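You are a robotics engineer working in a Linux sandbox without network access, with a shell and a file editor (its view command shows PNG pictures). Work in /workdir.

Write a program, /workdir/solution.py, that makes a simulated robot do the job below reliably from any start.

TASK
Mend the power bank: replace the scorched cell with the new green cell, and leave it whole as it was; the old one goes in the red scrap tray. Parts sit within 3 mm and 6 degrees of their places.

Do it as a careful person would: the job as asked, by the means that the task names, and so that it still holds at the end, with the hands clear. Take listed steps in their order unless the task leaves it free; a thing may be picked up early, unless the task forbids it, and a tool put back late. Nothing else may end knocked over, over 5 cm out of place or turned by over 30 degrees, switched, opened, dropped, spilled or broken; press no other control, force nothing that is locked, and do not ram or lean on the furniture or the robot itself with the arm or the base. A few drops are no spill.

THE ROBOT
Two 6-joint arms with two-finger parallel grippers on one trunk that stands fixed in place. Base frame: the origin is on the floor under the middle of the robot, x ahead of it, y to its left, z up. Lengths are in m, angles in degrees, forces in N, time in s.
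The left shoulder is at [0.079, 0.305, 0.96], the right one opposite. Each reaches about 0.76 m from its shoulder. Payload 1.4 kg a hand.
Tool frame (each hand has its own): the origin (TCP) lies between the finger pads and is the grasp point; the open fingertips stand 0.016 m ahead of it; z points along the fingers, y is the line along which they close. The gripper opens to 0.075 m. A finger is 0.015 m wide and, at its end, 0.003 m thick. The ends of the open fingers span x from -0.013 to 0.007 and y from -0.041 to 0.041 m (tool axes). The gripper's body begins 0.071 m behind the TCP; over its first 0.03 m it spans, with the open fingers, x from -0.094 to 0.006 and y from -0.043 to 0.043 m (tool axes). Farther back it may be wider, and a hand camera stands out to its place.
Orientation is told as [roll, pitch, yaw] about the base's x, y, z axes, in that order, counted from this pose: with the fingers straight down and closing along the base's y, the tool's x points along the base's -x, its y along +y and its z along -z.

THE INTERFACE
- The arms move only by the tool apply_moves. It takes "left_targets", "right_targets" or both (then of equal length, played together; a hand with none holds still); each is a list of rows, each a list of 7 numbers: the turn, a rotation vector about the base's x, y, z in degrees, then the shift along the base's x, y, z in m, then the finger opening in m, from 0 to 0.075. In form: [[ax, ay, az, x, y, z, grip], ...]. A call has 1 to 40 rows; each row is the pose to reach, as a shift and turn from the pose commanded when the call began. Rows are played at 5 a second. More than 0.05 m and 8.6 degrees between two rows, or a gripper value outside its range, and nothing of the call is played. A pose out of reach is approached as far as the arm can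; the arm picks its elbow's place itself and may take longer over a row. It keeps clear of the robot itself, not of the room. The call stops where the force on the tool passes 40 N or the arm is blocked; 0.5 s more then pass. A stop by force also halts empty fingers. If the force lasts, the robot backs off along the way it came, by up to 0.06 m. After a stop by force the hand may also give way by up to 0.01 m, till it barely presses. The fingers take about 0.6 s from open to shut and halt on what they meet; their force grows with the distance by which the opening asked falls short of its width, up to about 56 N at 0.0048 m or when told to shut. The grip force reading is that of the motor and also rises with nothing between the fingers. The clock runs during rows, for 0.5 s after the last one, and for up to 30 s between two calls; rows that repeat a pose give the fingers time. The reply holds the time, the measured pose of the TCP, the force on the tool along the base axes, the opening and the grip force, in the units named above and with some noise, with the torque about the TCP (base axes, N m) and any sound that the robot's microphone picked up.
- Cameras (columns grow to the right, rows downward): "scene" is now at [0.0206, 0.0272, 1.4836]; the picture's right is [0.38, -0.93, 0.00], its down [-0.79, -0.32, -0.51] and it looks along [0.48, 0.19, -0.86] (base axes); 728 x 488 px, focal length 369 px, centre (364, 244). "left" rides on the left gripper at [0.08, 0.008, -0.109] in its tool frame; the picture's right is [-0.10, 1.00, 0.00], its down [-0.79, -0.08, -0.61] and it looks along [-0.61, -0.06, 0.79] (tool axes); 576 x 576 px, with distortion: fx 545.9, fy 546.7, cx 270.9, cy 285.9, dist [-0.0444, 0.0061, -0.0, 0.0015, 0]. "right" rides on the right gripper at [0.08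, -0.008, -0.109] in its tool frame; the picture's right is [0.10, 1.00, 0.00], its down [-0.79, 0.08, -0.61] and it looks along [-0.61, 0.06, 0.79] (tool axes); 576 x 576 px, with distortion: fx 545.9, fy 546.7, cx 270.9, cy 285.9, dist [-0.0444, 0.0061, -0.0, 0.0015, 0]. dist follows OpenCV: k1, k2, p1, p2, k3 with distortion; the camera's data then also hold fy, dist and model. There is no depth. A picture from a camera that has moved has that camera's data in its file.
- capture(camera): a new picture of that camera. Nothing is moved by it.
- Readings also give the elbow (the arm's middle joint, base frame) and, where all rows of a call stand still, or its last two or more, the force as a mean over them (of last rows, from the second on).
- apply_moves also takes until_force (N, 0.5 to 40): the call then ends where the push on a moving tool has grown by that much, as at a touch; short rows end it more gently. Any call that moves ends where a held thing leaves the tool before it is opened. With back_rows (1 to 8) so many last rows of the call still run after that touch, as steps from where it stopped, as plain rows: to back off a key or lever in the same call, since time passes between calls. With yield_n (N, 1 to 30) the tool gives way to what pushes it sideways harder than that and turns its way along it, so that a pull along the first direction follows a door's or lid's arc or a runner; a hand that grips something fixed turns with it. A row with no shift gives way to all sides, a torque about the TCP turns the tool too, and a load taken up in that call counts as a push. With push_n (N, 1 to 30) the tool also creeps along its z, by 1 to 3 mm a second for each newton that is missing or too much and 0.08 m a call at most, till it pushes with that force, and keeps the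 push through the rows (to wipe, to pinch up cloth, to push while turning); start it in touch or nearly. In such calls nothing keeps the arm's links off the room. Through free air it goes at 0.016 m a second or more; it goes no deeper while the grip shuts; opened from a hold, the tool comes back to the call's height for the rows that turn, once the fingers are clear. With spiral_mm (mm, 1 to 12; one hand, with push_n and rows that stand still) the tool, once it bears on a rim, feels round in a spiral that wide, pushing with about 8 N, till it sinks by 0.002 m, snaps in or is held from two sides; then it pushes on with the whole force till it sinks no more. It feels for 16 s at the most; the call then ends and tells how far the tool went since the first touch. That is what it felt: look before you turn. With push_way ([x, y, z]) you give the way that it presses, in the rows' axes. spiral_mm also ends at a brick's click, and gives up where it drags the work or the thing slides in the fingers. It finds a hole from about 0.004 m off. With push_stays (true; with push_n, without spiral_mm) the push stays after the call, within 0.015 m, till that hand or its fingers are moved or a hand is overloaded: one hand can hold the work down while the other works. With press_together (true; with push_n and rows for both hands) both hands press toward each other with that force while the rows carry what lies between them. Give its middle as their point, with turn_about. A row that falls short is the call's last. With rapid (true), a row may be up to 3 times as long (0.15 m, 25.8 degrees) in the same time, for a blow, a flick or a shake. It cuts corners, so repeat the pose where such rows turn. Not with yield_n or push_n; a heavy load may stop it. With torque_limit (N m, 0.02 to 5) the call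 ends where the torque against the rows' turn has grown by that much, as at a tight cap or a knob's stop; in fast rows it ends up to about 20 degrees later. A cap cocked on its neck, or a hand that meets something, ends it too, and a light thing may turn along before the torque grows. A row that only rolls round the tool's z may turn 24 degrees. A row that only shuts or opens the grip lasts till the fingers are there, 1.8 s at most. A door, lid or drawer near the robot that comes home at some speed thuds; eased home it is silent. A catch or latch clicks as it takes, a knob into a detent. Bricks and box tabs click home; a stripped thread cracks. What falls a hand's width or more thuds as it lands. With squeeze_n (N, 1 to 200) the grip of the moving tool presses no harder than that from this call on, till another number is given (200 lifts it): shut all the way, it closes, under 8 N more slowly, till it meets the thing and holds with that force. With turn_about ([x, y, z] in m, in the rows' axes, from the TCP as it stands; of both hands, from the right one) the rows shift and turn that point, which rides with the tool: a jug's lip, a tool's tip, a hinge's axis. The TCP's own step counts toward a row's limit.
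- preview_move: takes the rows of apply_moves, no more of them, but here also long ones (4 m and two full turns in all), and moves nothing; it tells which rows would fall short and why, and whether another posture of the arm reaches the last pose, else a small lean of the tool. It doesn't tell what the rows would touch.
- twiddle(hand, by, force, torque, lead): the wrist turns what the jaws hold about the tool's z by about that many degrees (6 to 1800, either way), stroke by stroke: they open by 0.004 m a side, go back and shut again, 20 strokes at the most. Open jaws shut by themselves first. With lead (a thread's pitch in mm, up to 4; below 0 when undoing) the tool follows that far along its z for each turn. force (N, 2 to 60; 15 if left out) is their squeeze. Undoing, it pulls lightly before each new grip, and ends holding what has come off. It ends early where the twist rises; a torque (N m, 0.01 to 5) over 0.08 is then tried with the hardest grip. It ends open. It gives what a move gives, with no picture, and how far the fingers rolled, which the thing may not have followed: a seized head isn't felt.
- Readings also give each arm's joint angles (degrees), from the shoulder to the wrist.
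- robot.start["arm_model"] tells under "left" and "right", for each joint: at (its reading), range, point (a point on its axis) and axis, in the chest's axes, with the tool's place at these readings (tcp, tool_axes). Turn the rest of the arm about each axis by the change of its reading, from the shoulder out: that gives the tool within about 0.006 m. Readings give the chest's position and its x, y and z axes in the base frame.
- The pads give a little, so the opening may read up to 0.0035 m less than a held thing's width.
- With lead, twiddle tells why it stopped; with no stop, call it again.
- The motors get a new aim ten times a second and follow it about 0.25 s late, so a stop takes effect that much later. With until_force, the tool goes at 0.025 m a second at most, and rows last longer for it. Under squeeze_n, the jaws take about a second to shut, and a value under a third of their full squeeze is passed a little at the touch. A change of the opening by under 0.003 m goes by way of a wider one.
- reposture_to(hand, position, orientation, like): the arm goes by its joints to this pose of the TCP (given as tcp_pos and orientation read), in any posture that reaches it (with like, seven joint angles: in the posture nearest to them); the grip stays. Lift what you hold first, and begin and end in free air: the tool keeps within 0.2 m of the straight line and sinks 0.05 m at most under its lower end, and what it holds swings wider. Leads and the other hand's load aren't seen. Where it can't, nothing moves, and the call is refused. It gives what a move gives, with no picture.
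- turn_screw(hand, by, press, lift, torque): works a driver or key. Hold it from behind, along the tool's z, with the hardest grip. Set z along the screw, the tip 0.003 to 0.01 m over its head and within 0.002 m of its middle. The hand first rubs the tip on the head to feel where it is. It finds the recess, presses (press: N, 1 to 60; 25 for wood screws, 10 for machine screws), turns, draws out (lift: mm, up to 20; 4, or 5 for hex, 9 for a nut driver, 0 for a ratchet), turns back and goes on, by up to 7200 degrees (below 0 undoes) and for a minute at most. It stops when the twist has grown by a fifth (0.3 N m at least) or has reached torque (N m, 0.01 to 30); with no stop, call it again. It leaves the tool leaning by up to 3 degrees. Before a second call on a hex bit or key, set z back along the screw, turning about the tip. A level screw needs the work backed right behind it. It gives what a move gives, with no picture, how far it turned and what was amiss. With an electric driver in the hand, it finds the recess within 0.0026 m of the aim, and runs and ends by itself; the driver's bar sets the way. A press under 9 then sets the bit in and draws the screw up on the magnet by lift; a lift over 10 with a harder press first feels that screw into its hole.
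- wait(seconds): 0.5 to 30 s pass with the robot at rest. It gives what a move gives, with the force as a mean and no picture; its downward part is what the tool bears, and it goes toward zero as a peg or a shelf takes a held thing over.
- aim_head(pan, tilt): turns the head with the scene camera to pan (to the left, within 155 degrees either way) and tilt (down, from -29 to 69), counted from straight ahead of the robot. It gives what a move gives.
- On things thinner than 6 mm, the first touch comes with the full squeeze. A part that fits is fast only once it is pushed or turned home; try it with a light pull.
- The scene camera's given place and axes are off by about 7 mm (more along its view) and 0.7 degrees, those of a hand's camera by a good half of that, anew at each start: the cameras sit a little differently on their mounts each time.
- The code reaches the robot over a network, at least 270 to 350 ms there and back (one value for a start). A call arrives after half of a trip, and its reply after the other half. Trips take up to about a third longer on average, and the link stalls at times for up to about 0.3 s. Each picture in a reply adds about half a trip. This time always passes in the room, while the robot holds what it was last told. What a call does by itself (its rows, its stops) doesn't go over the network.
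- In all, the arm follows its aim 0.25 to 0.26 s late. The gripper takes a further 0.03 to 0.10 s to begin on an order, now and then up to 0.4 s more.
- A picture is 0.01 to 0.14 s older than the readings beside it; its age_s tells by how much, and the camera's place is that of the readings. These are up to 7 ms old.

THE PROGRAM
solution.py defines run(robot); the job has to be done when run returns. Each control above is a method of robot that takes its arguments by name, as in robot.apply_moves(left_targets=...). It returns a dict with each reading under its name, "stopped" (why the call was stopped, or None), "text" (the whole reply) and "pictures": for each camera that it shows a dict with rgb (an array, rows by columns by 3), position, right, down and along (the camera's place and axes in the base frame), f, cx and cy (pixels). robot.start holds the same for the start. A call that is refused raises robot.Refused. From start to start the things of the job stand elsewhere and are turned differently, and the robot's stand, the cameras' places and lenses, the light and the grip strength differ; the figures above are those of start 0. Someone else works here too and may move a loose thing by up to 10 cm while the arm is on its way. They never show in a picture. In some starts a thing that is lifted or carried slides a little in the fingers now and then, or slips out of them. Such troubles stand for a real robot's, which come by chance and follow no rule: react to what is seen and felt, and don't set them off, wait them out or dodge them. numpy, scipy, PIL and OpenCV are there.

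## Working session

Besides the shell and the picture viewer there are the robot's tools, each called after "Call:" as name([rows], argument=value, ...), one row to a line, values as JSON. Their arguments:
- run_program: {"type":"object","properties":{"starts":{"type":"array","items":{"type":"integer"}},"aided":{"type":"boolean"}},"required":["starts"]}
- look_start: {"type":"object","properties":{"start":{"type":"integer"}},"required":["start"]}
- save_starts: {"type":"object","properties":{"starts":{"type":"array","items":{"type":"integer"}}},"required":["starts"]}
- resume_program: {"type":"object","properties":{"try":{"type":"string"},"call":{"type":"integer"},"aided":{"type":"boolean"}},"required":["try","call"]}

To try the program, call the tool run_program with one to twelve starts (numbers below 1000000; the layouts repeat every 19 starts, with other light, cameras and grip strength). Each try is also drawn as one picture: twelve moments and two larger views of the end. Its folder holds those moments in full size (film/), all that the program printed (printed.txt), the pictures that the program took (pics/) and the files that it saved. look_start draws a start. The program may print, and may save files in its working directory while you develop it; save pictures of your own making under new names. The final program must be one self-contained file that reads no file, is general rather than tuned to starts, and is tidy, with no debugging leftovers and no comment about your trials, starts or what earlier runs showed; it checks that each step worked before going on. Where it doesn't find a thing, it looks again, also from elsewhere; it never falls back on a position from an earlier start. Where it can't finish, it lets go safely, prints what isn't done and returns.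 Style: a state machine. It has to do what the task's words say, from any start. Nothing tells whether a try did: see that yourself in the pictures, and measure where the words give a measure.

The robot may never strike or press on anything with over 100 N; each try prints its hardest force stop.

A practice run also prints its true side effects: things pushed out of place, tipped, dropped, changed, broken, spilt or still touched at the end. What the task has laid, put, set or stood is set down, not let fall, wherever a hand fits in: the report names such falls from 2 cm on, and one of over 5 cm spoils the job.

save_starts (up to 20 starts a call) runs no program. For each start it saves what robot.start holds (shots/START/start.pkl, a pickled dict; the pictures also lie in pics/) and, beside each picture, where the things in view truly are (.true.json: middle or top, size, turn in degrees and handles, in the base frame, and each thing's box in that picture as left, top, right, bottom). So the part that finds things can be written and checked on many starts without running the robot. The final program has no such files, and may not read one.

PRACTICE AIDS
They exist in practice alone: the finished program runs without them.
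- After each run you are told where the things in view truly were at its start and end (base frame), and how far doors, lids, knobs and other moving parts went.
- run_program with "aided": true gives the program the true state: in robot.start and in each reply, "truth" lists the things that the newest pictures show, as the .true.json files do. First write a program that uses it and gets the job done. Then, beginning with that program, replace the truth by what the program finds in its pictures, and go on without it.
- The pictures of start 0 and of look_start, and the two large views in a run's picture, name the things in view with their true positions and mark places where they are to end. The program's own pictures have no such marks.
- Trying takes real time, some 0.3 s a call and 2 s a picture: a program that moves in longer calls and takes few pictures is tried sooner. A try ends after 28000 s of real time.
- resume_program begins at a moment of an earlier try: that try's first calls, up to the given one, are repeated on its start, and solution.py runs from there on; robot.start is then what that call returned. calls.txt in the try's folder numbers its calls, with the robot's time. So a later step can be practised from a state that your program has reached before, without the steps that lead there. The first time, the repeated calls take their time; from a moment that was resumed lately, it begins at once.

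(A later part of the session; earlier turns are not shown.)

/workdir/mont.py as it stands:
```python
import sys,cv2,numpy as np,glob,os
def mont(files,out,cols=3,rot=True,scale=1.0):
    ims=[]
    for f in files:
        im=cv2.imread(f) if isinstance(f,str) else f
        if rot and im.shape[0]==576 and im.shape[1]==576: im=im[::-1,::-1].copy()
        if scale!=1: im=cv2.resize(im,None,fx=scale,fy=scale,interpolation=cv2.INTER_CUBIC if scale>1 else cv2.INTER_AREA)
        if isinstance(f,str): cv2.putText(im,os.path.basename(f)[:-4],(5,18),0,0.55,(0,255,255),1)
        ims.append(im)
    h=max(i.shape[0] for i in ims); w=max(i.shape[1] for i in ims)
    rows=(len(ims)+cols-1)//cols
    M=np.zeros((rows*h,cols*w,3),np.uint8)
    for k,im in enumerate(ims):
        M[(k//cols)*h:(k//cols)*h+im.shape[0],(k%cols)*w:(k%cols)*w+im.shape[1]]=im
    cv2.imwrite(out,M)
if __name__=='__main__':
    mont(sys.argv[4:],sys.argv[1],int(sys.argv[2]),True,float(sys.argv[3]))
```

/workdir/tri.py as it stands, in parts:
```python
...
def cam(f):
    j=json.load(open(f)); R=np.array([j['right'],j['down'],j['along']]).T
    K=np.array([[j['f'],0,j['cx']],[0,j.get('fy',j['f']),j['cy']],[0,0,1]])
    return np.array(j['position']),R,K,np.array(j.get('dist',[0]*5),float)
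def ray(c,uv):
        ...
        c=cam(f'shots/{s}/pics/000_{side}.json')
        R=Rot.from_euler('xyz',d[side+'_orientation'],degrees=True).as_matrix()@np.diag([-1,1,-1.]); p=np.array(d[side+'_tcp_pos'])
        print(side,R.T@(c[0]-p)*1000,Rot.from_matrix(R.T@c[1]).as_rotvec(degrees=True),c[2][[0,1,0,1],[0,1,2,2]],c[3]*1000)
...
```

```bash
mkdir -p /workdir/src && cd /workdir && cat > src/10_geometry.py <<'EOF'
import itertools
from typing import NamedTuple

import cv2
import numpy as np
from scipy.ndimage import gaussian_filter1d, maximum_filter1d
from scipy.spatial import ConvexHull
from scipy.spatial.transform import Rotation

MM = 0.001
DEG = np.pi / 180
X, Y, Z = np.eye(3)


# ---------------------------------------------------------------------------
# Poses: 4 x 4 matrices. A twist is a rotation vector followed by a shift.
# ---------------------------------------------------------------------------

def pose(axes=np.eye(3), origin=(0, 0, 0)):
    matrix = np.eye(4)
    matrix[:3, :3], matrix[:3, 3] = axes, origin
    return matrix


def shift(x=0.0, y=0.0, z=0.0):
    return pose(origin=(x, y, z))


def turn(vector):
    return pose(cv2.Rodrigues(np.array(vector, float))[0])


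def inv(matrix):
    return pose(matrix[:3, :3].T, -matrix[:3, :3].T @ matrix[:3, 3])


def from_twist(twist):
    return shift(*twist[3:]) @ turn(twist[:3])


def to_twist(matrix):
    return np.r_[Rotation.from_matrix(matrix[:3, :3]).as_rotvec(), matrix[:3, 3]]


def carry(matrix, points):
    return np.asarray(points) @ matrix[:3, :3].T + matrix[:3, 3]


def unit(vectors):
    return vectors / (np.linalg.norm(vectors, axis=-1, keepdims=True) + 1e-12)


def adjoint(matrix):
    """Takes a small twist from the pose's own frame to its parent's."""
    axes = matrix[:3, :3]
    return np.block([[axes, np.zeros((3, 3))], [np.cross(matrix[:3, 3], axes.T).T, axes]])


def spread(degrees, millimetres):
    """Covariance of a twist, from its deviations (one number or three for each half)."""
    return np.diag(np.r_[np.ones(3) * degrees * DEG, np.ones(3) * millimetres * MM] ** 2)
EOF
cat > src/20_vision.py <<'EOF'
# ---------------------------------------------------------------------------
# Shapes, and fitting their edges to a picture
# ---------------------------------------------------------------------------

BLUE, GREEN, ORANGE, RED, BLACK, GREY, TABLE, WHITE, METAL = range(9)
HUES = np.array([(35, 75, 150), (45, 130, 70), (205, 110, 35), (135, 38, 32)], np.float32)


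def chroma(rgb):
    red, green, blue = np.moveaxis(rgb, -1, 0)
    return np.stack([(red - green) * 0.87, blue - (red + green) / 2], -1) / (red + green + blue + 20)[..., None]


class View:
    """An undistorted picture, with how much each pixel is like each hue."""

    def __init__(self, picture):
        self.focal = np.array([picture["f"], picture.get("fy", picture["f"])], float)
        self.centre = np.array([picture["cx"], picture["cy"]], float)
        self.pose = pose(Rotation.from_matrix(np.column_stack(
            [picture["right"], picture["down"], picture["along"]])).as_matrix(), picture["position"])
        self.rgb = np.asarray(picture["rgb"], np.float32)
        self.size = np.array(self.rgb.shape[1::-1])
        if picture.get("dist") is not None:
            lens = np.vstack([np.column_stack([np.diag(self.focal), self.centre]), Z])
            self.rgb = cv2.undistort(self.rgb, lens, np.array(picture["dist"], float))
        tint, hues = chroma(cv2.GaussianBlur(self.rgb, (0, 0), 0.8)), chroma(HUES)
        share = tint @ unit(hues).T
        purity = share / (np.linalg.norm(tint, axis=-1, keepdims=True) + 1e-6)
        self.like = (np.clip(share / np.linalg.norm(hues, axis=1) * 2.4 - 0.6, 0, 1)
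                     * np.clip((purity - 0.8) / 0.12, 0, 1)).astype(np.float32)

    def pixels(self, points):
        """Where points of the camera's frame appear."""
        return points[..., :2] / np.maximum(points[..., 2:], 1e-3) * self.focal + self.centre

    def shows(self, pixels, margin=3):
        return np.all((pixels >= margin) & (pixels < self.size - margin), axis=-1)


def sample(image, pixels):
    pixels = pixels.astype(np.float32)
    return cv2.remap(image, pixels[..., 0], pixels[..., 1], cv2.INTER_LINEAR, borderMode=cv2.BORDER_REPLICATE)


class Solid(NamedTuple):
    """A convex body. Its edges are rounded by `bevel` and count by `trust` in a fit."""
    corners: np.ndarray
    paint: int
    bevel: float = 0.0
    trust: float = 1.0


def box(paint, size, heights, at=(0, 0), bevel=0.0, trust=1.0):
    corners = [(at[0] + i * size[0], at[1] + j * size[1], z) for i in (-.5, .5) for j in (-.5, .5) for z in heights]
    return Solid(np.array(corners) * MM, paint, bevel * MM, trust)


def rod(paint, radius, heights, at=(0, 0), bevel=0.0, trust=1.0, order=(0, 1, 2)):
    sides = 24 if radius > 5 else 12
    radius *= 2 / (1 + np.cos(np.pi / sides))
    corners = [(at[0] + radius * np.cos(a), at[1] + radius * np.sin(a), z)
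               for a in np.arange(sides) * 2 * np.pi / sides for z in heights]
    return Solid(np.array(corners)[:, order] * MM, paint, bevel * MM, trust)


class Edges(NamedTuple):
    """Visible edge points of a shape: where they should appear, and how a twist moves them."""
    pixels: np.ndarray
    normals: np.ndarray
    slopes: np.ndarray
    weights: np.ndarray
    inner: np.ndarray
    outer: np.ndarray
    index: np.ndarray


class Shape:
    """A rigid thing made of solids, with points spread along their edges."""

    def __init__(self, *solids, spacing=2.5 * MM):
        self.solids = solids
        planes, rows = [], []
        for number, solid in enumerate(solids):
            hull = ConvexHull(solid.corners)
            planes.append(np.unique(hull.equations.round(7), axis=0))
            for face, others in enumerate(hull.neighbors):
                for other in others[others > face]:
                    one, two = hull.equations[[face, other], :3]
                    if one @ two > 0.9999 or not solid.trust:
                        continue
                    ends = np.intersect1d(hull.simplices[face], hull.simplices[other])
                    start, end = solid.corners[ends]
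                    count = int(np.linalg.norm(end - start) / spacing + 0.7)
                    for share in (np.arange(count) + 0.5) / max(count, 1):
                        rows.append((start + share * (end - start), (end - start) / count, one, two,
                                     solid.bevel * (one @ two < 0.5), solid.trust, number, (*ends, share)))
        self.planes = np.vstack(planes).astype(np.float32)
        self.first = np.cumsum([0] + [len(p) for p in planes[:-1]])
        self.paints = np.array([solid.paint for solid in solids])
        (self.points, self.steps, self.one, self.two,
         self.bevel, self.trust, self.owner, self.source) = (np.array(column) for column in zip(*rows))

    def cast(self, placed, rays):
        """Depth and solid that the camera's rays meet first; `placed` is in the camera's frame."""
        closing = (rays @ placed[:3, :3]).astype(np.float32) @ self.planes[:, :3].T + np.float32(1e-12)
        reach = -(self.planes @ inv(placed)[:, 3]).astype(np.float32) / closing
        enter = np.maximum.reduceat(np.where(closing < 0, reach, 0), self.first, axis=1)
        leave = np.minimum.reduceat(np.where(closing > 0, reach, 9), self.first, axis=1)
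        depth = np.where(enter < leave, enter, 9)
        return depth.min(axis=1), depth.argmin(axis=1)

    def edges(self, view, placed, others):
        """The edge points that neither the shape itself nor the (shape, pose) `others` hide."""
        to_eye = unit(inv(placed)[:3, 3] - self.points)
        one, two = np.sum(self.one * to_eye, axis=1), np.sum(self.two * to_eye, axis=1)
        outline = one * two < 0
        crease = (np.minimum(one, two) > 0) & (np.sum(self.one * self.two, axis=1) < 0.5)
        middle = self.one + self.two
        outward = unit(np.cross(self.steps, to_eye))
        outward *= np.sign(np.sum(outward * middle, axis=1, keepdims=True) + 1e-9)
        points = self.points + self.bevel[:, None] * (np.where(outline[:, None], outward, unit(middle)) - middle)
        seen = carry(placed, points)
        index = np.flatnonzero((outline | crease) & view.shows(view.pixels(seen)) & (seen[:, 2] > 0.02))
        points, seen, outward = points[index], seen[index], outward[index]
        pixels = view.pixels(seen)
        across = (outward @ placed[:3, :3].T)[:, :2]
        normals = unit(across)
        lengths = np.linalg.norm(view.pixels(seen + self.steps[index] @ placed[:3, :3].T) - pixels, axis=1)
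        scale = view.focal[0] / seen[:, 2] / np.linalg.norm(across, axis=1)
        beside = (1.5 + 0.5 * self.bevel[index] * scale)[:, None] * normals
        rays = np.column_stack([(np.vstack([pixels - beside, pixels + beside]) - view.centre) / view.focal,
                                np.ones(2 * len(index))])
        depth, solid = self.cast(placed, rays)
        paint = np.where(depth < 9, self.paints[solid], TABLE)
        for shape, where in others:
            other_depth, other_solid = shape.cast(where, rays)
            nearer = other_depth < depth
            depth[nearer], solid[nearer], paint[nearer] = other_depth[nearer], -1, shape.paints[other_solid[nearer]]
        depth, solid, paint = depth.reshape(2, -1), solid.reshape(2, -1), paint.reshape(2, -1)
        keep = (solid[0] == self.owner[index]) & (depth[0] < 9) & (depth[1] > seen[:, 2] - 6 / scale)
        weights = self.trust[index] * np.minimum(lengths / 6, 1.5) * np.where(paint[0] == paint[1], 0.3, 1)
        slopes = np.hstack([np.cross(points, outward), outward]) * scale[:, None]
        return Edges(*(column[keep] for column in (pixels, normals, slopes, weights, paint[0], paint[1], index)))


def edge_evidence(view, edges, reach):
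    """Across each edge point: how well each step in the picture suits it (0 to 1), and its exact offset."""
    offsets = np.arange(-reach - 3, reach + 4)
    line = edges.pixels[:, None] + offsets[:, None] * edges.normals[:, None]
    along = (edges.normals[:, ::-1] * (1, -1))[:, None]
    colour = np.mean([sample(view.rgb, line + k * along) for k in (-2, -1, 0, 1, 2)], axis=0)
    slope = gaussian_filter1d(colour, 0.9, axis=1, order=1)
    steep = np.linalg.norm(slope, axis=2)
    before, here, after = steep[:, 2:-4], steep[:, 3:-3], steep[:, 4:-2]
    peak = (here > before) & (here >= after) & view.shows(line[:, 3:-3], 2)
    exact = offsets[3:-3] + np.where(peak, 0.5 * (after - before) / (2 * here - before - after + 1e-6), 0)
    strength = here ** 2 / (here ** 2 + (1.5 + 0.03 * colour[:, 3:-3].mean(axis=2)) ** 2)

    like = sample(view.like, line)
    like = np.dstack([like] + [1 - like.max(axis=2)] * (METAL - BLACK) + [np.ones(like.shape[:2])])
    rows = np.arange(len(line))
    inner, outer = like[rows, :, edges.inner], like[rows, :, edges.outer]
    inner_hue, outer_hue = (edges.inner < BLACK)[:, None], (edges.outer < BLACK)[:, None]
    change = np.maximum(inner_hue * (inner[:, :-6] - inner[:, 6:]), outer_hue * (outer[:, 6:] - outer[:, :-6]))
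    both = np.minimum(inner[:, :-6], outer[:, 6:])
    brighter = np.sign(edges.outer - edges.inner) * (np.maximum(edges.inner, edges.outer) < METAL)
    ordered = 0.5 + 0.5 * brighter[:, None] * np.sign(slope[:, 3:-3].sum(axis=2))
    hued = (inner_hue | outer_hue) & (edges.inner != edges.outer)[:, None]
    suits = np.where(hued, np.clip(1.5 * change, 0, 1), both * ordered)
    return peak * strength * (0.15 + 0.85 * suits), exact


class Fit(NamedTuple):
    """A shape's pose in the camera's frame, what the picture alone tells of it, and how well it matches."""
    pose: np.ndarray
    information: np.ndarray
    gradient: np.ndarray
    match: float
    support: float


def search(edges, evidence, mean, covariance, draws):
    """The twist that lays most edges on evidence, by drawing ever more narrowly from the prior."""
    reach = evidence.shape[1] // 2
    chance = np.random.default_rng(0)
    rows = chance.permutation(len(evidence))[:400]
    precision, root = np.linalg.inv(covariance), np.linalg.cholesky(covariance)
    slopes = edges.slopes[rows].T.astype(np.float32)
    stiffness = slopes @ slopes.T / len(rows)
    best = mean[None]
    for blur in np.geomspace(max(reach / 8, 1.5), 1.0, 4):
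        table = gaussian_filter1d(maximum_filter1d(evidence[rows], 2 * int(blur) + 1, axis=1), blur, axis=1)
        table = np.pad(table * edges.weights[rows, None], ((0, 0), (1, 1))).astype(np.float32)
        twists = np.vstack([best, best[chance.integers(len(best), size=draws)]
                            + chance.standard_normal((draws, 6)) @ root.T])
        columns = np.clip(twists.astype(np.float32) @ slopes + reach + 1.5, 0, 2 * reach + 2).astype(np.int32)
        score = table[np.arange(len(rows)), columns].sum(axis=1) / edges.weights[rows].sum()
        score -= 0.002 * np.sum((twists - mean) @ precision * (twists - mean), axis=1)
        best = twists[np.argsort(-score)[:30]]
        root = np.linalg.cholesky(np.linalg.inv(2 * precision + 3 * stiffness / blur ** 2))
    return best[0]


def fit(view, shape, guess, covariance, others=()):
    """Lay the shape's edges on the picture's, from a guess with the given covariance (in the shape's frame)."""
    placed, precision = guess, np.linalg.inv(covariance)
    for share, blur in ((1.0, 2.0), (0.3, 1.5), (0, 1.0), (0, 0.8)):
        edges = shape.edges(view, placed, others)
        if edges.weights.sum() < 3:
            return Fit(guess, np.zeros((6, 6)), np.zeros(6), 0.0, 0.0)
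        back = to_twist(inv(placed) @ guess)
        doubt = np.sqrt(np.mean(np.sum(edges.slopes @ covariance * edges.slopes, axis=1)))
        evidence, exact = edge_evidence(view, edges, int(np.clip(3 * share * doubt, 5, 90)))
        twist = np.zeros(6)
        if share * doubt > 1.5:
            twist = search(edges, evidence, twist, covariance * share ** 2, 2500 if share == 1 else 800)
        for _ in range(8):
            miss = exact - (edges.slopes @ twist)[:, None]
            pull = evidence * np.exp(-0.5 * (miss / blur) ** 2)
            total = pull.sum(axis=1)
            weighted = edges.slopes.T * edges.weights * total / (total + 0.2) / 1.2 ** 2
            information = weighted @ edges.slopes
            gradient = weighted @ ((pull * miss).sum(axis=1) / (total + 1e-9))
            step = np.linalg.solve(information + precision, gradient + precision @ (back - twist))
            twist, gradient = twist + step, gradient - information @ step
        placed = placed @ from_twist(twist)
    support = float(edges.weights @ np.minimum(total / (total + 0.2) * 1.2, 1))
    return Fit(placed, information, gradient, support / edges.weights.sum(), support)
EOF
cat > dev.py <<'EOF'
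import glob,pickle,json,sys
for f in sorted(glob.glob('/workdir/src/*.py')): exec(compile(open(f).read(),f,'exec'))
np.set_printoptions(precision=2,suppress=True,linewidth=200)
from mont import mont
R0=np.diag([-1.,1.,-1.])
def toolpose(r,side): return pose(Rotation.from_euler('xyz',r[side+'_orientation'],degrees=True).as_matrix()@R0,r[side+'_tcp_pos'])
def draw(view,items,s=1.5,gamma=0.7,hide=(),rot=True):
    im=(255*(np.clip(view.rgb[:,:,::-1],0,255)/255)**gamma).astype('uint8'); im=cv2.resize(im,None,fx=s,fy=s,interpolation=cv2.INTER_CUBIC)
    cols=[(0,0,255),(0,255,255),(255,0,255),(255,255,0),(0,128,255),(255,255,255)]
    for k,(sh,T) in enumerate(items):
        e=sh.edges(view,T,[x for j,x in enumerate(items) if j!=k]+list(hide))
        for p in e.pixels: cv2.circle(im,tuple(int(round(x*8)) for x in (p+.5)*s-.5),7,cols[k%6],-1,cv2.LINE_AA,3)
    return im[::-1,::-1].copy() if rot and view.size[0]==view.size[1] else im
def tw(T): t=to_twist(T); return np.r_[t[:3]/DEG,t[3:]/MM]
EOF
cat > pm.py <<'EOF'
from dev import *
P=dict(pl=140,pw=62,ph=12,ex=80,el=20,ew=24,eh=4,sx=80,sr=4.5,sh=6,jl=80,jw=10,jy=22,jh=26,rl=76,rh=26,bl=116,bw=30,bh=38,kl=110,kw=24,kh=44,
 px=48.5,pol=10,pow=16,poh=85.5,pinx=48.5,pinr=2,pinh=103,kr=7,ky0=-45,ky1=-35,kz=19,
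 cl=116,cw=30,ch=78,cpx=28,cpl=13,cpw=5.5,
 ol=108,ow=22,oh=9,osl=80,osw=8,ohx=48.5,ohr=2.6,
 dl=108,dw=22,dh=8,gl=86,gw=21,gh=9.5,ux=28,ul=14,uw=7,uh=17,uil=12,uiw=5,dhx=48.5,dhr=2.6,il=10,ih=14,
 er=9.1,eH=65,wr=7,tr=3.3,
 f0y=0.4,f0x=6,f0o=2.6,f1x=-4.5,f1y=0.3,fky=8.1,fkz=-8,fpy=3.8,foy=24.5,f2x=-48,f2y=3.0,fsz=-61,fsx=6,fsy=-34.5)
def vise(p):
    return [box(GREY,(p['pl'],p['pw']),(0,p['ph']),bevel=1),
      *[s for k in (-1,1) for s in (box(GREY,(p['el'],p['ew']),(0,p['eh']),(k*p['ex'],0),bevel=.5),rod(METAL,p['sr'],(p['eh'],p['sh']),(k*p['sx'],0),bevel=.5),
         box(GREY,(p['jl'],p['jw']),(p['ph'],p['jh']),(0,k*p['jy']),bevel=1),box(RED,(p['rl'],2),(p['ph'],p['rh']),(0,k*16)))],
      box(BLUE,(p['bl'],p['bw']),(p['ph'],p['bh']),bevel=.5),
      rod(METAL,p['kr'],(p['ky0'],p['ky1']),(0,p['kz']),order=(0,2,1),bevel=.3),rod(METAL,2.5,(p['ky1'],-26),(0,p['kz']),order=(0,2,1),trust=0)]
def frame(p):
    return [box(BLACK,(p['kl'],p['kw']),(p['bh'],p['kh']),bevel=.3),
      *[s for k in (-1,1) for s in (box(BLACK,(p['pol'],p['pow']),(p['kh'],p['poh']),(k*p['px'],0),bevel=.3),rod(METAL,p['pinr'],(p['poh'],p['pinh']),(k*p['pinx'],0),bevel=1))]]
def cover(p): return [box(BLUE,(p['cl'],p['cw']),(0,p['ch']),bevel=1.5),*[box(BLACK,(p['cpl'],p['cpw']),(p['ch'],p['ch']+.1),(k*p['cpx'],0)) for k in (-1,1)]]
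def bridge(p): return [box(ORANGE,(p['ol'],p['ow']),(0,p['oh']),bevel=.3),box(METAL,(p['osl'],p['osw']),(p['oh'],p['oh']+.1)),*[rod(BLACK,p['ohr'],(p['oh'],p['oh']+.05),(k*p['ohx'],0)) for k in (-1,1)]]
def board(p): return [box(BLACK,(p['dl'],p['dw']),(0,p['dh']),bevel=.3),box(GREEN,(p['gl'],p['gw']),(p['dh'],p['gh'])),box(GREY,(p['il'],p['il']),(p['gh'],p['ih']),bevel=.7),
   *[s for k in (-1,1) for s in (rod(METAL,p['dhr'],(p['dh'],p['dh']+.05),(k*p['dhx'],0)),box(METAL,(p['ul'],p['uw']),(p['gh'],p['uh']-.1),(k*p['ux'],0),trust=0),box(WHITE,(p['ul'],p['uw']),(p['uh']-.1,p['uh']),(k*p['ux'],0)),box(BLACK,(p['uil'],p['uiw']),(p['uh'],p['uh']+.05),(k*p['ux'],0)))]]
def cell(p,paint=GREEN,trust=1): return [rod(paint,p['er'],(0,p['eH']),bevel=1,trust=trust),rod(WHITE if paint==GREEN else BLACK,p['wr'],(p['eH'],p['eH']+.05),trust=trust),rod(METAL,p['tr'],(p['eH'],p['eH']+.2),trust=trust)]
def finger(p,k):
    m=np.array([1,k,1])*MM
    a=[(p['f0x'],p['f0y'],16),(p['f0x'],p['f0o'],16),(p['f1x'],p['f1y'],16),(p['f1x'],p['f0o'],16),(p['f0x'],p['fky'],p['fkz']),(p['f0x'],p['fpy'],-53),(p['f0x'],p['fky'],-53),(p['f2x'],p['f2y'],-36),(p['f2x'],p['fky'],-36),(p['f2x'],p['fpy']+.5,-61)]
    b=[(p['f0x'],p['fky'],p['fkz']),(p['f0x'],3,p['fkz']),(p['f0x'],p['foy'],-52.6),(p['f0x'],p['foy'],-70 if k>0 else -61),(p['f0x'],5,-61),(-70,6,-55),(-70,20,-61),(-70,6,-61)]
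    o=[Solid(np.array(a)*m,BLACK),Solid(np.array(b)*m,BLACK)]
    if k>0: o.append(box(BLACK,(40,20-p['fsy']),(-80,p['fsz']),(p['fsx']-20,(20+p['fsy'])/2)))
    return o
def moved(solids,x=0,y=0,z=0): return [s._replace(corners=s.corners+np.array([x,y,z])*MM) for s in solids]
def hand(p,gap): return moved(finger(p,1),y=gap*500)+moved(finger(p,-1),y=-gap*500)
def bank(p,state,bad=2):
    s=vise(p)
    if state=='cover': return s+moved(cover(p),z=p['bh'])
    s+=frame(p)
    for i in range(4):
        if state=='empty' and i==bad: continue
        s+=moved(cell(p,GREEN if i!=bad else BLACK,0),x=21*(i-1.5),z=20.5)
    if state in('bridge','board'): s+=moved(bridge(p),z=p['poh'])
    if state=='board': s+=moved(board(p),z=p['poh']+p['oh']+.5)
    return s
EOF
cat > t1.py <<'EOF'
from pm import *
import time
L3=pickle.load(open('runs/003_start0/log.pkl','rb'));L4=pickle.load(open('runs/004_start0/log.pkl','rb'));L5=pickle.load(open('runs/005_start0/log.pkl','rb'))
B=shift(.4667,.2828,.73)@turn(-45*DEG*Z)
ims=[]
for e,st in [(L3[0],'cover'),(L3[2],'cover'),(L3[18],'board'),(L3[19],'board'),(L4[11],'bridge'),(L5[18],'empty')]:
    t=time.time()
    v=View(e['pic']); H=Shape(*hand(P,e['read']['left_finger_gap'])); S=Shape(*bank(P,st)); t1=time.time()
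    g=inv(v.pose)@toolpose(e['read'],'left')
    h=fit(v,H,g,spread(.5,3)); t2=time.time()
    g2=inv(v.pose)@B
    f=fit(v,S,g2,spread(2,6),[(H,h.pose)])
    print(st,tw(inv(g)@h.pose),h.match,tw(inv(g2)@f.pose),f.match,f.support,t1-t,t2-t1,time.time()-t2)
    ims.append(draw(v,[(S,f.pose),(H,h.pose)],1.15))
mont(ims,'v/m.png',3)
EOF
python3 t1.py
```

```text
cover [ 0.28  1.05 -0.89 -3.42 -2.84  5.04] 0.4686463054840252 [-1.71  2.41 -0.41 -4.33 -3.1  -6.43] 0.6318147486794494 248.66306282258054 0.14772367477416992 0.07849311828613281 0.17684078216552734
cover [-0.11  1.76 -0.34 -1.46 -2.64  5.45] 0.492328243111267 [-1.71  2.63 -0.3  -3.74 -4.5  -6.16] 0.6621453986878133 298.91573745250565 0.1089029312133789 0.07077193260192871 0.12804794311523438
board [ 0.11  1.22 -0.92 -1.44 -2.04  5.01] 0.4908754754078298 [-1.74  1.96 -0.97 -3.6  -5.22 -4.6 ] 0.696625160897305 566.6634798140475 0.14305758476257324 0.07620549201965332 0.2873508930206299
board [ 0.04  1.5  -0.19 -1.35 -3.58  6.01] 0.5224903201035029 [-1.01  2.11 -0.75 -5.94 -6.42 -4.74] 0.6726877450550678 384.1476706396949 0.0873255729675293 0.05199146270751953 0.2578132152557373
bridge [-0.24  2.06 -0.24 -1.26 -2.71  4.67] 0.5180976183096256 [-2.26  2.08 -0.78 -4.32 -5.62 -2.82] 0.7279814742047367 496.71690611205486 0.1097097396850586 0.08084321022033691 0.24681639671325684
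empty [ 0.24  0.96 -0.33 -1.18 -4.29  6.09] 0.46868214234280975 [ 3.85  1.7  -1.07 -2.12  1.46 -5.48] 0.5622503705776962 289.7589332256602 0.10195469856262207 0.07884001731872559 0.20000576972961426
```

View /workdir/v/m.png

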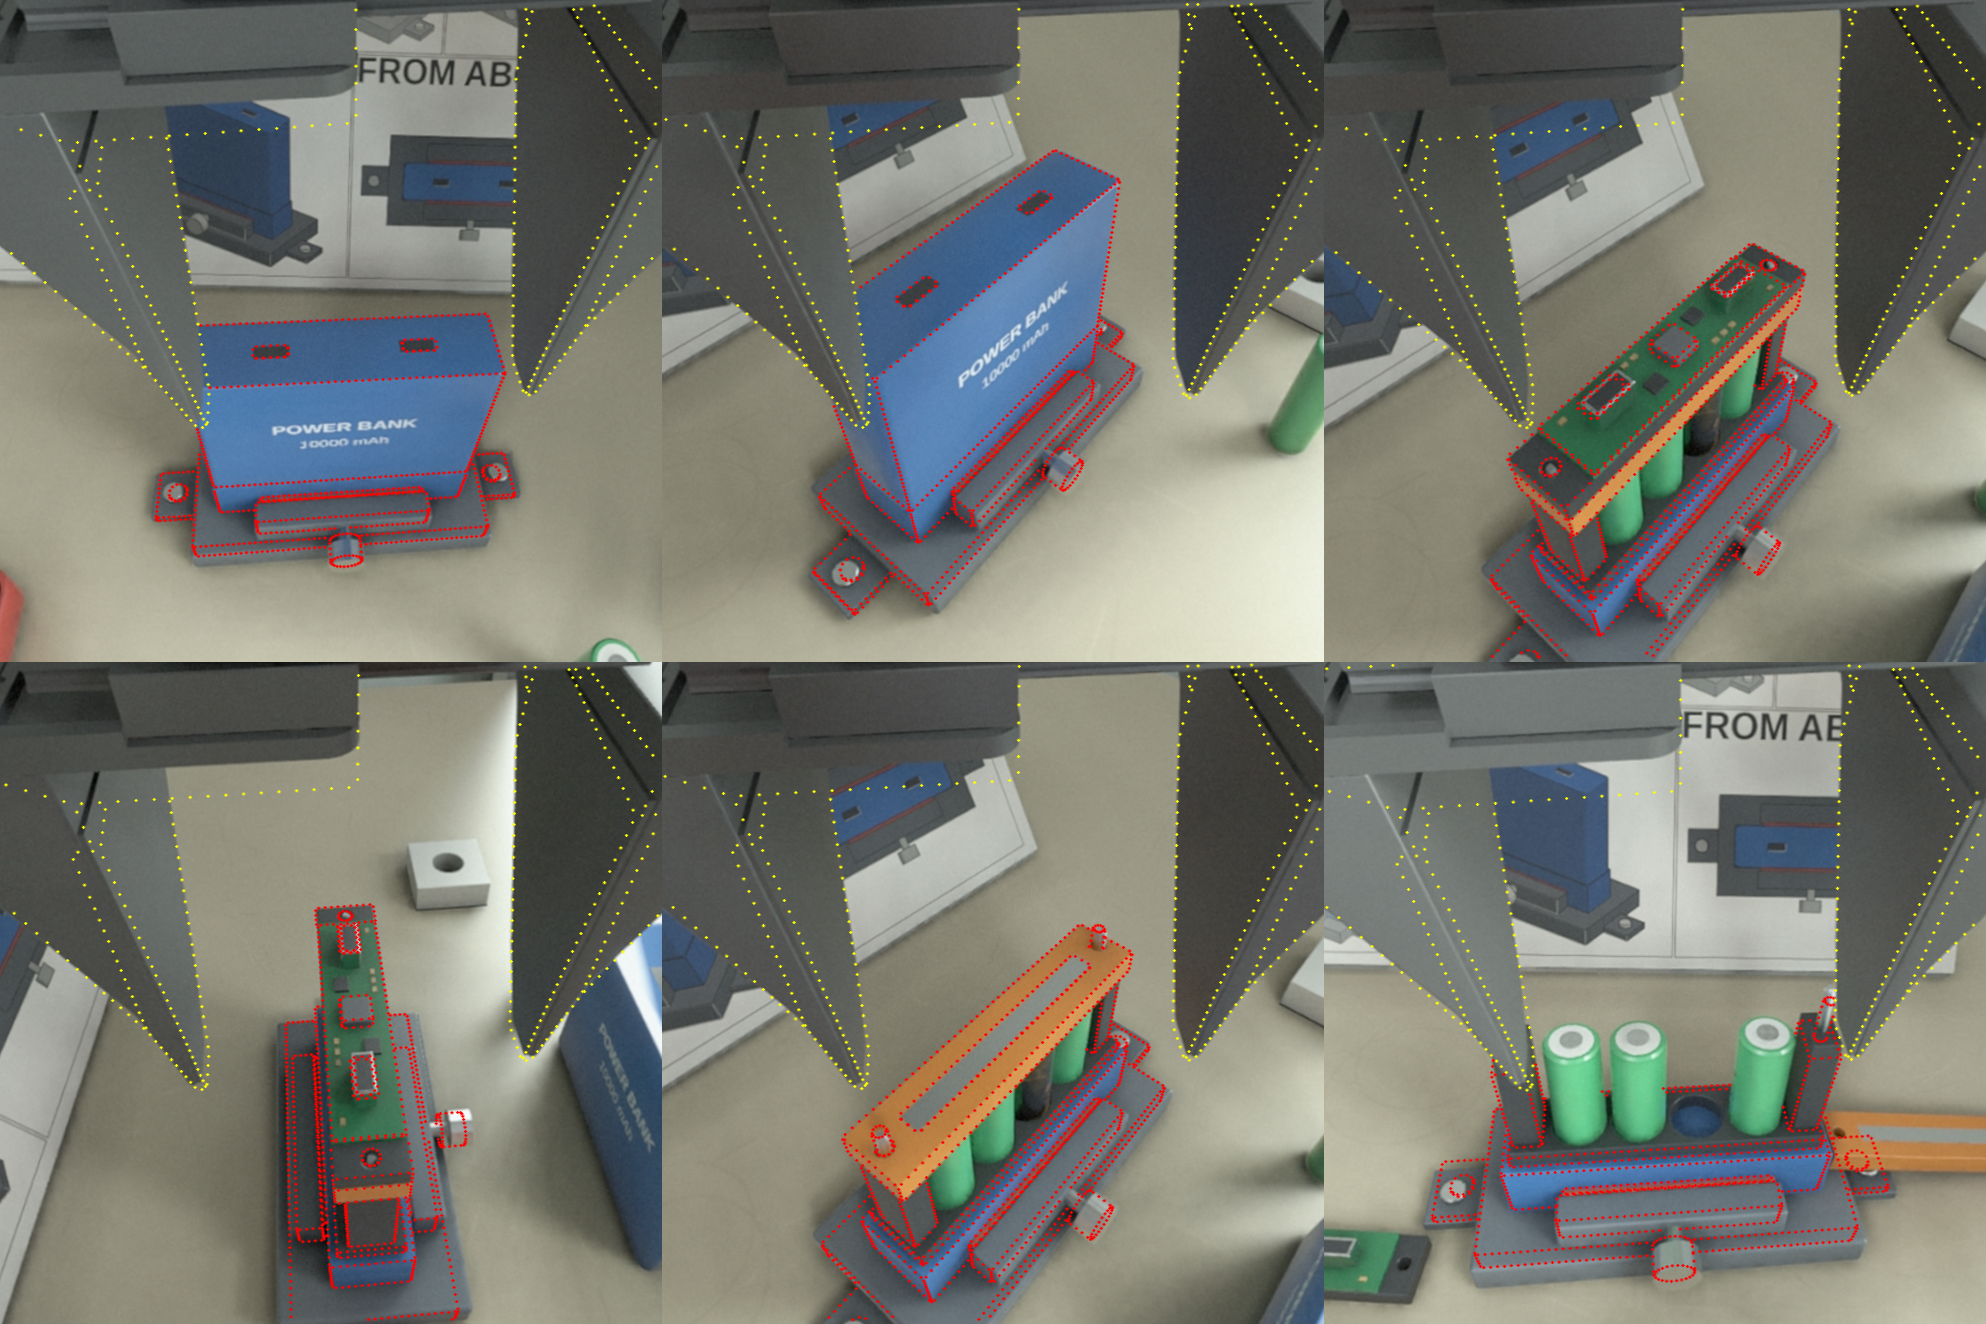

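```bash
cd /workdir && python3 - <<'EOF'
import re
s=open('src/20_vision.py').read()
s=s.replace("def __init__(self, *solids, spacing=2.5 * MM):\n        self.solids = solids","def __init__(self, *solids, spacing=2.5 * MM, creases=0.3):\n        self.solids, self.creases = solids, creases")
s=s.replace("np.where(paint[0] == paint[1], 0.3, 1)","np.where(paint[0] == paint[1], self.creases, 1)")
s=s.replace("        return Edges(*(column[keep] for","        keep &= weights > 0\n        return Edges(*(column[keep] for")
s=s.replace("count = int(np.linalg.norm(end - start) / spacing + 0.7)","count = int(np.ceil((np.linalg.norm(end - start) - 0.6 * MM) / spacing))")
open('src/20_vision.py','w').write(s)
EOF
cat > ba.py <<'EOF'
from pm import *
def ba(obs,P,free,blurs,prior=3.0,verbose=True,posecov=None):
    # obs: dict(view, build(p)->solids, T, others, kw)
    P0=dict(P)
    for blur in blurs:
        n=len(free); A=np.eye(n)/prior**2; b=np.array([(P0[k]-P[k])/prior**2 for k in free]); keep=[]; cache={}; rs=[]
        for o in obs:
            key=o['key']
            if key not in cache:
                sol=o['build'](P); S=Shape(*sol,**o.get('kw',{})); off=np.cumsum([0]+[len(s.corners) for s in sol]); C=np.vstack([s.corners for s in sol])
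                D=np.array([(np.vstack([s.corners for s in o['build']({**P,k:P[k]+.01})])-C)/.01 for k in free])
                i=off[S.owner]+S.source[:,0].astype(int); j=off[S.owner]+S.source[:,1].astype(int); w=S.source[:,2][None,:,None]
                cache[key]=(S,D[:,i]*(1-w)+D[:,j]*w)
            S,D=cache[key]; o['S']=S
            e=S.edges(o['view'],o['T'],o['others']); ev,ex=edge_evidence(o['view'],e,int(3*blur+3))
            pull=ev*np.exp(-.5*(ex/blur)**2); tot=pull.sum(1); r=(pull*ex).sum(1)/(tot+1e-9); w=e.weights*tot/(tot+.2)
            Jp=np.einsum('knc,nc->nk',D[:,e.index],e.slopes[:,3:]); Jx=e.slopes
            Pr=np.linalg.inv(o.get('cov',spread(10,30))); back=to_twist(inv(o['T'])@o.get('T0',o['T']))
            Hxx=Jx.T*w@Jx+Pr; Hxp=Jx.T*w@Jp; gx=Jx.T@(w*r)+Pr@back
            A+=Jp.T*w@Jp-Hxp.T@np.linalg.solve(Hxx,Hxp); b+=Jp.T@(w*r)-Hxp.T@np.linalg.solve(Hxx,gx)
            keep.append((Hxx,Hxp,gx)); rs.append(((w*r*r).sum()/w.sum(),w.sum()/e.weights.sum()))
        d=np.linalg.solve(A,b)
        for k,x in zip(free,d): P[k]+=float(x)
        for o,(Hxx,Hxp,gx) in zip(obs,keep): o['T']=o['T']@from_twist(np.linalg.solve(Hxx,gx-Hxp@d))
        if verbose: print('blur',blur,'rms,match',np.sqrt(np.mean(rs,0)[0]).round(3),np.mean(rs,0)[1].round(3))
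    sd=np.sqrt(np.diag(np.linalg.inv(A)))
    print(', '.join(f'{k}={P[k]:.2f}'+(f'(±{s:.1f})' if s>.15 else '') for k,s in zip(free,sd)))
EOF
cat > t2.py <<'EOF'
from ba import *
P.update(fsz=-65,fsx=6)
obs=[]
for s in range(19):
    d=pickle.load(open(f'shots/{s}/start.pkl','rb'))
    for side in('left','right'):
        v=View(d['pictures'][side]); obs.append(dict(view=v,gap=.0749,T0=inv(v.pose)@toolpose(d,side),nm=(s,side)))
L4=pickle.load(open('runs/004_start0/log.pkl','rb'));L5=pickle.load(open('runs/005_start0/log.pkl','rb'))
for e in (L4[0],L4[1],L5[0],L4[13]):
    v=View(e['pic']); obs.append(dict(view=v,gap=e['read']['left_finger_gap'],T0=inv(v.pose)@toolpose(e['read'],'left'),nm='r'))
import pm
def finger(p,k):
    m=np.array([1,k,1])*MM
    a=[(p['f0x'],p['f0y'],16),(p['f0x'],p['f0o'],16),(p['f1x'],p['f1y'],16),(p['f1x'],p['f0o'],16),(p['f0x'],p['fky'],p['fkz']),(p['f0x'],p['fpy'],-53),(p['f0x'],p['fky'],-53),(p['f2x'],p['f2y'],-55),(p['f2x'],p['fky'],-55)]
    b=[(p['f0x'],p['fky'],p['fkz']),(p['f0x'],3,p['fkz']),(p['f0x'],p['foy'],-52.6),(p['f0x'],p['foy'],-70 if k>0 else -61),(p['f0x'],5,-61),(-70,8,-55),(-70,20,-61),(-70,8,-61)]
    o=[Solid(np.array(a)*m,BLACK),Solid(np.array(b)*m,BLACK)]
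    if k>0: o.append(box(BLACK,(40,20-p['fsy']),(-80,p['fsz']),(p['fsx']-20,(20+p['fsy'])/2)))
    return o
pm.finger=finger; P.update(f2x=-64,f2y=4,fsz=-62.5,fsx=5)
for o in obs:
    o.update(key=o['gap'],build=lambda p,g=o['gap']:hand(p,g),others=[],kw=dict(creases=0),cov=spread(.5,4))
    o['T']=fit(o['view'],Shape(*hand(P,o['gap']),creases=0),o['T0'],spread(.5,3)).pose
ba(obs,P,['f0y','f0o','f1x','f1y','fky','fkz','foy','f2x','f2y','fsz','fsx','fsy'],[3,3,2,2,1.5,1,1,1])
T=np.array([tw(inv(o['T0'])@o['T']) for o in obs])
for o,t in zip(obs,T): print(o['nm'],t,inv(o['T'])[:3,3]*1000,inv(o['T0'])[:3,3]*1000)
print(T[:38].mean(0),T[:38].std(0))
mont([draw(o['view'],[(o['S'],o['T'])],1) for o in [obs[i] for i in (0,1,2,3,9,38)]],'v/m.png',3,rot=False)
EOF
python3 t2.py
```

```text
blur 3 rms,match 1.334 0.671
blur 3 rms,match 1.135 0.683
blur 2 rms,match 0.924 0.654
blur 2 rms,match 0.867 0.659
blur 1.5 rms,match 0.784 0.636
blur 1 rms,match 0.665 0.597
blur 1 rms,match 0.639 0.6
blur 1 rms,match 0.613 0.604
f0y=0.37, f0o=3.07, f1x=-7.69, f1y=0.46, fky=8.16, fkz=-11.60, foy=25.15, f2x=-68.98(±0.5), f2y=3.59, fsz=-64.77(±0.2), fsx=9.89(±0.3), fsy=-35.05
(0, 'left') [ 0.32  0.29  0.44 -0.41 -2.02  1.97] [  81.48    9.42 -109.78] [  80.43    8.63 -108.17]
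(0, 'right') [ 0.22 -0.79 -0.1  -1.62 -5.27 -3.14] [  80.75   -2.39 -107.69] [  80.61   -7.38 -109.72]
(1, 'left') [-0.04  0.52  0.4  -1.79 -1.7   0.01] [  82.72    7.94 -106.91] [  79.9     6.75 -107.65]
(1, 'right') [-0.11 -0.02  0.19 -2.15 -3.88  0.14] [  82.2    -5.21 -109.57] [  80.11   -9.03 -109.4 ]
(2, 'left') [ 0.17  0.38  0.39 -5.34  0.37  3.83] [  85.18    6.56 -111.53] [  79.04    7.84 -108.25]
(2, 'right') [ 0.26  0.04 -0.1  -1.53 -1.22 -1.05] [  80.86   -6.61 -108.45] [  79.25   -7.49 -109.58]
(3, 'left') [ 0.37 -0.34  0.75  2.48 -1.72 -3.61] [  76.54    7.52 -104.85] [  79.52    7.48 -107.95]
(3, 'right') [-0.15 -0.14 -0.04 -2.43 -0.1   2.61] [  81.69   -7.91 -112.29] [  79.53   -8.36 -109.46]
(4, 'left') [ 0.05  0.21  0.3   1.69 -1.95  4.28] [  77.57    8.35 -111.66] [  78.81    6.91 -107.65]
(4, 'right') [-0.36 -0.15 -0.7  -0.93  5.31  3.67] [  80.09  -11.84 -113.92] [  79.3    -8.23 -109.96]
(5, 'left') [-0.1  -0.18  0.44 -1.16  0.3  -0.2 ] [  81.11    6.29 -107.98] [  80.24    7.02 -107.94]
(5, 'right') [-0.5  -0.54 -0.75  3.52 -1.22 -5.88] [  75.79   -5.33 -104.46] [  80.21   -8.45 -109.57]
(6, 'left') [ 0.61 -0.29  0.31 -1.21 -0.61 -0.56] [  79.76    7.04 -107.95] [  79.04    8.02 -108.02]
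(6, 'right') [-0.42 -0.95 -0.87 -6.5  -1.07  3.44] [  84.06   -4.08 -114.49] [  79.37   -7.28 -109.6 ]
(7, 'left') [ 1.    0.46  0.38 -1.1   1.18 -1.68] [  82.72    3.45 -105.47] [  80.74    7.01 -107.74]
(7, 'right') [ 0.12 -0.24  0.05  2.37 -4.37 -3.31] [  77.98   -4.56 -106.59] [  80.8    -8.64 -109.59]
(8, 'left') [ 0.32  0.35  0.03 -5.14  1.58  3.3 ] [  85.04    6.01 -110.7 ] [  79.22    8.24 -107.87]
(8, 'right') [ 0.29 -0.28 -0.49 -4.93 -1.49  4.26] [  83.9    -6.15 -114.33] [  79.48   -7.77 -109.68]
(9, 'left') [-0.43 -0.81  0.75  0.79  4.63  2.06] [  77.12    3.14 -111.58] [  79.45    7.94 -108.44]
(9, 'right') [ 0.11 -0.27 -0.33 -3.98 -1.57  1.19] [  83.02   -5.74 -111.01] [  79.52   -7.58 -109.45]
(10, 'left') [ 0.04 -0.05  0.4  -6.98 -2.11  6.56] [  86.39    8.36 -114.48] [  79.44    6.92 -107.84]
(10, 'right') [-0.47 -0.37 -1.18 -0.75  0.15  1.51] [  79.75   -6.48 -111.74] [  79.55   -8.89 -109.66]
(11, 'left') [ 0.09 -0.26  0.33 -0.73 -1.87  7.48] [  80.51    8.02 -115.42] [  80.25    6.8  -107.57]
(11, 'right') [-0.03 -0.18 -0.13 -3.03  0.32 -3.35] [  83.52   -8.58 -106.55] [  80.8    -8.52 -109.63]
(12, 'left') [ 0.13  0.4   0.88 -2.25 -1.69  7.66] [  84.32    7.39 -115.06] [  81.14    7.24 -107.97]
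(12, 'right') [-0.25 -0.33 -0.07  1.25 -2.03 -5.52] [  79.14   -5.9  -104.69] [  80.98   -8.47 -109.73]
(13, 'left') [ 0.12 -0.62  0.35  3.59 -0.8   4.27] [  75.73    7.25 -112.86] [  80.5     7.14 -107.75]
(13, 'right') [-0.72  0.07 -0.76  6.15  2.5  -4.61] [  74.03   -8.8  -105.07] [  79.92   -8.59 -109.65]
(14, 'left') [ 1.34 -1.06  1.53  0.73  0.68 -0.16] [  77.95    3.54 -109.3 ] [  80.53    8.87 -107.86]
(14, 'right') [-0.25  0.21  0.16  1.1   1.57  0.92] [  79.9    -8.08 -110.3 ] [  80.62   -6.76 -109.64]
(15, 'left') [0.05 0.04 0.43 0.5  0.44 1.74] [  79.01    6.5  -109.96] [  79.39    7.61 -108.27]
(15, 'right') [-0.06 -0.48  0.02 -4.04 -0.94  5.86] [  82.35   -6.99 -115.93] [  79.28   -8.03 -109.37]
(16, 'left') [-0.07  0.28  0.68  0.36 -1.29  5.51] [  81.27    7.66 -112.73] [  80.98    7.2  -107.62]
(16, 'right') [-0.13 -0.12 -0.21 -1.82  5.2  -3.05] [  82.25  -13.2  -106.72] [  80.6    -8.54 -109.57]
(17, 'left') [-0.26 -0.42  0.51  0.82  0.27 -1.72] [  79.46    6.96 -107.29] [  81.01    7.45 -108.46]
(17, 'right') [-0.17 -0.16 -0.15 -0.95  2.83 -2.91] [  81.68  -10.34 -107.06] [  81.01   -8.03 -109.7 ]
(18, 'left') [-0.14 -2.14  0.66 -0.66  1.41 -6.26] [  77.07    6.45 -104.6 ] [  80.2     8.53 -107.92]
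(18, 'right') [-0.07 -0.56  0.5  -6.73  5.82 -1.48] [  85.6   -13.95 -108.86] [  80.05   -7.52 -109.48]
r [-0.54  0.62 -1.03 -0.01 -3.05  0.77] [  81.14   13.41 -108.04] [  80.18    7.9  -108.25]
r [-0.19  1.3   0.16  0.27 -2.46  1.77] [  83.02   11.01 -107.93] [  80.77    8.42 -108.06]
r [-0.32  1.33  0.17  0.31 -2.72  2.02] [  83.27   11.16 -108.  ] [  81.03    8.08 -107.94]
r [ 0.16  0.06  0.67 -1.68 -2.36  0.47] [  81.47    9.33 -109.79] [  79.56    8.23 -109.38]
[ 0.02 -0.22  0.13 -1.13 -0.11  0.63] [0.38 0.5  0.54 2.93 2.5  3.75]
```

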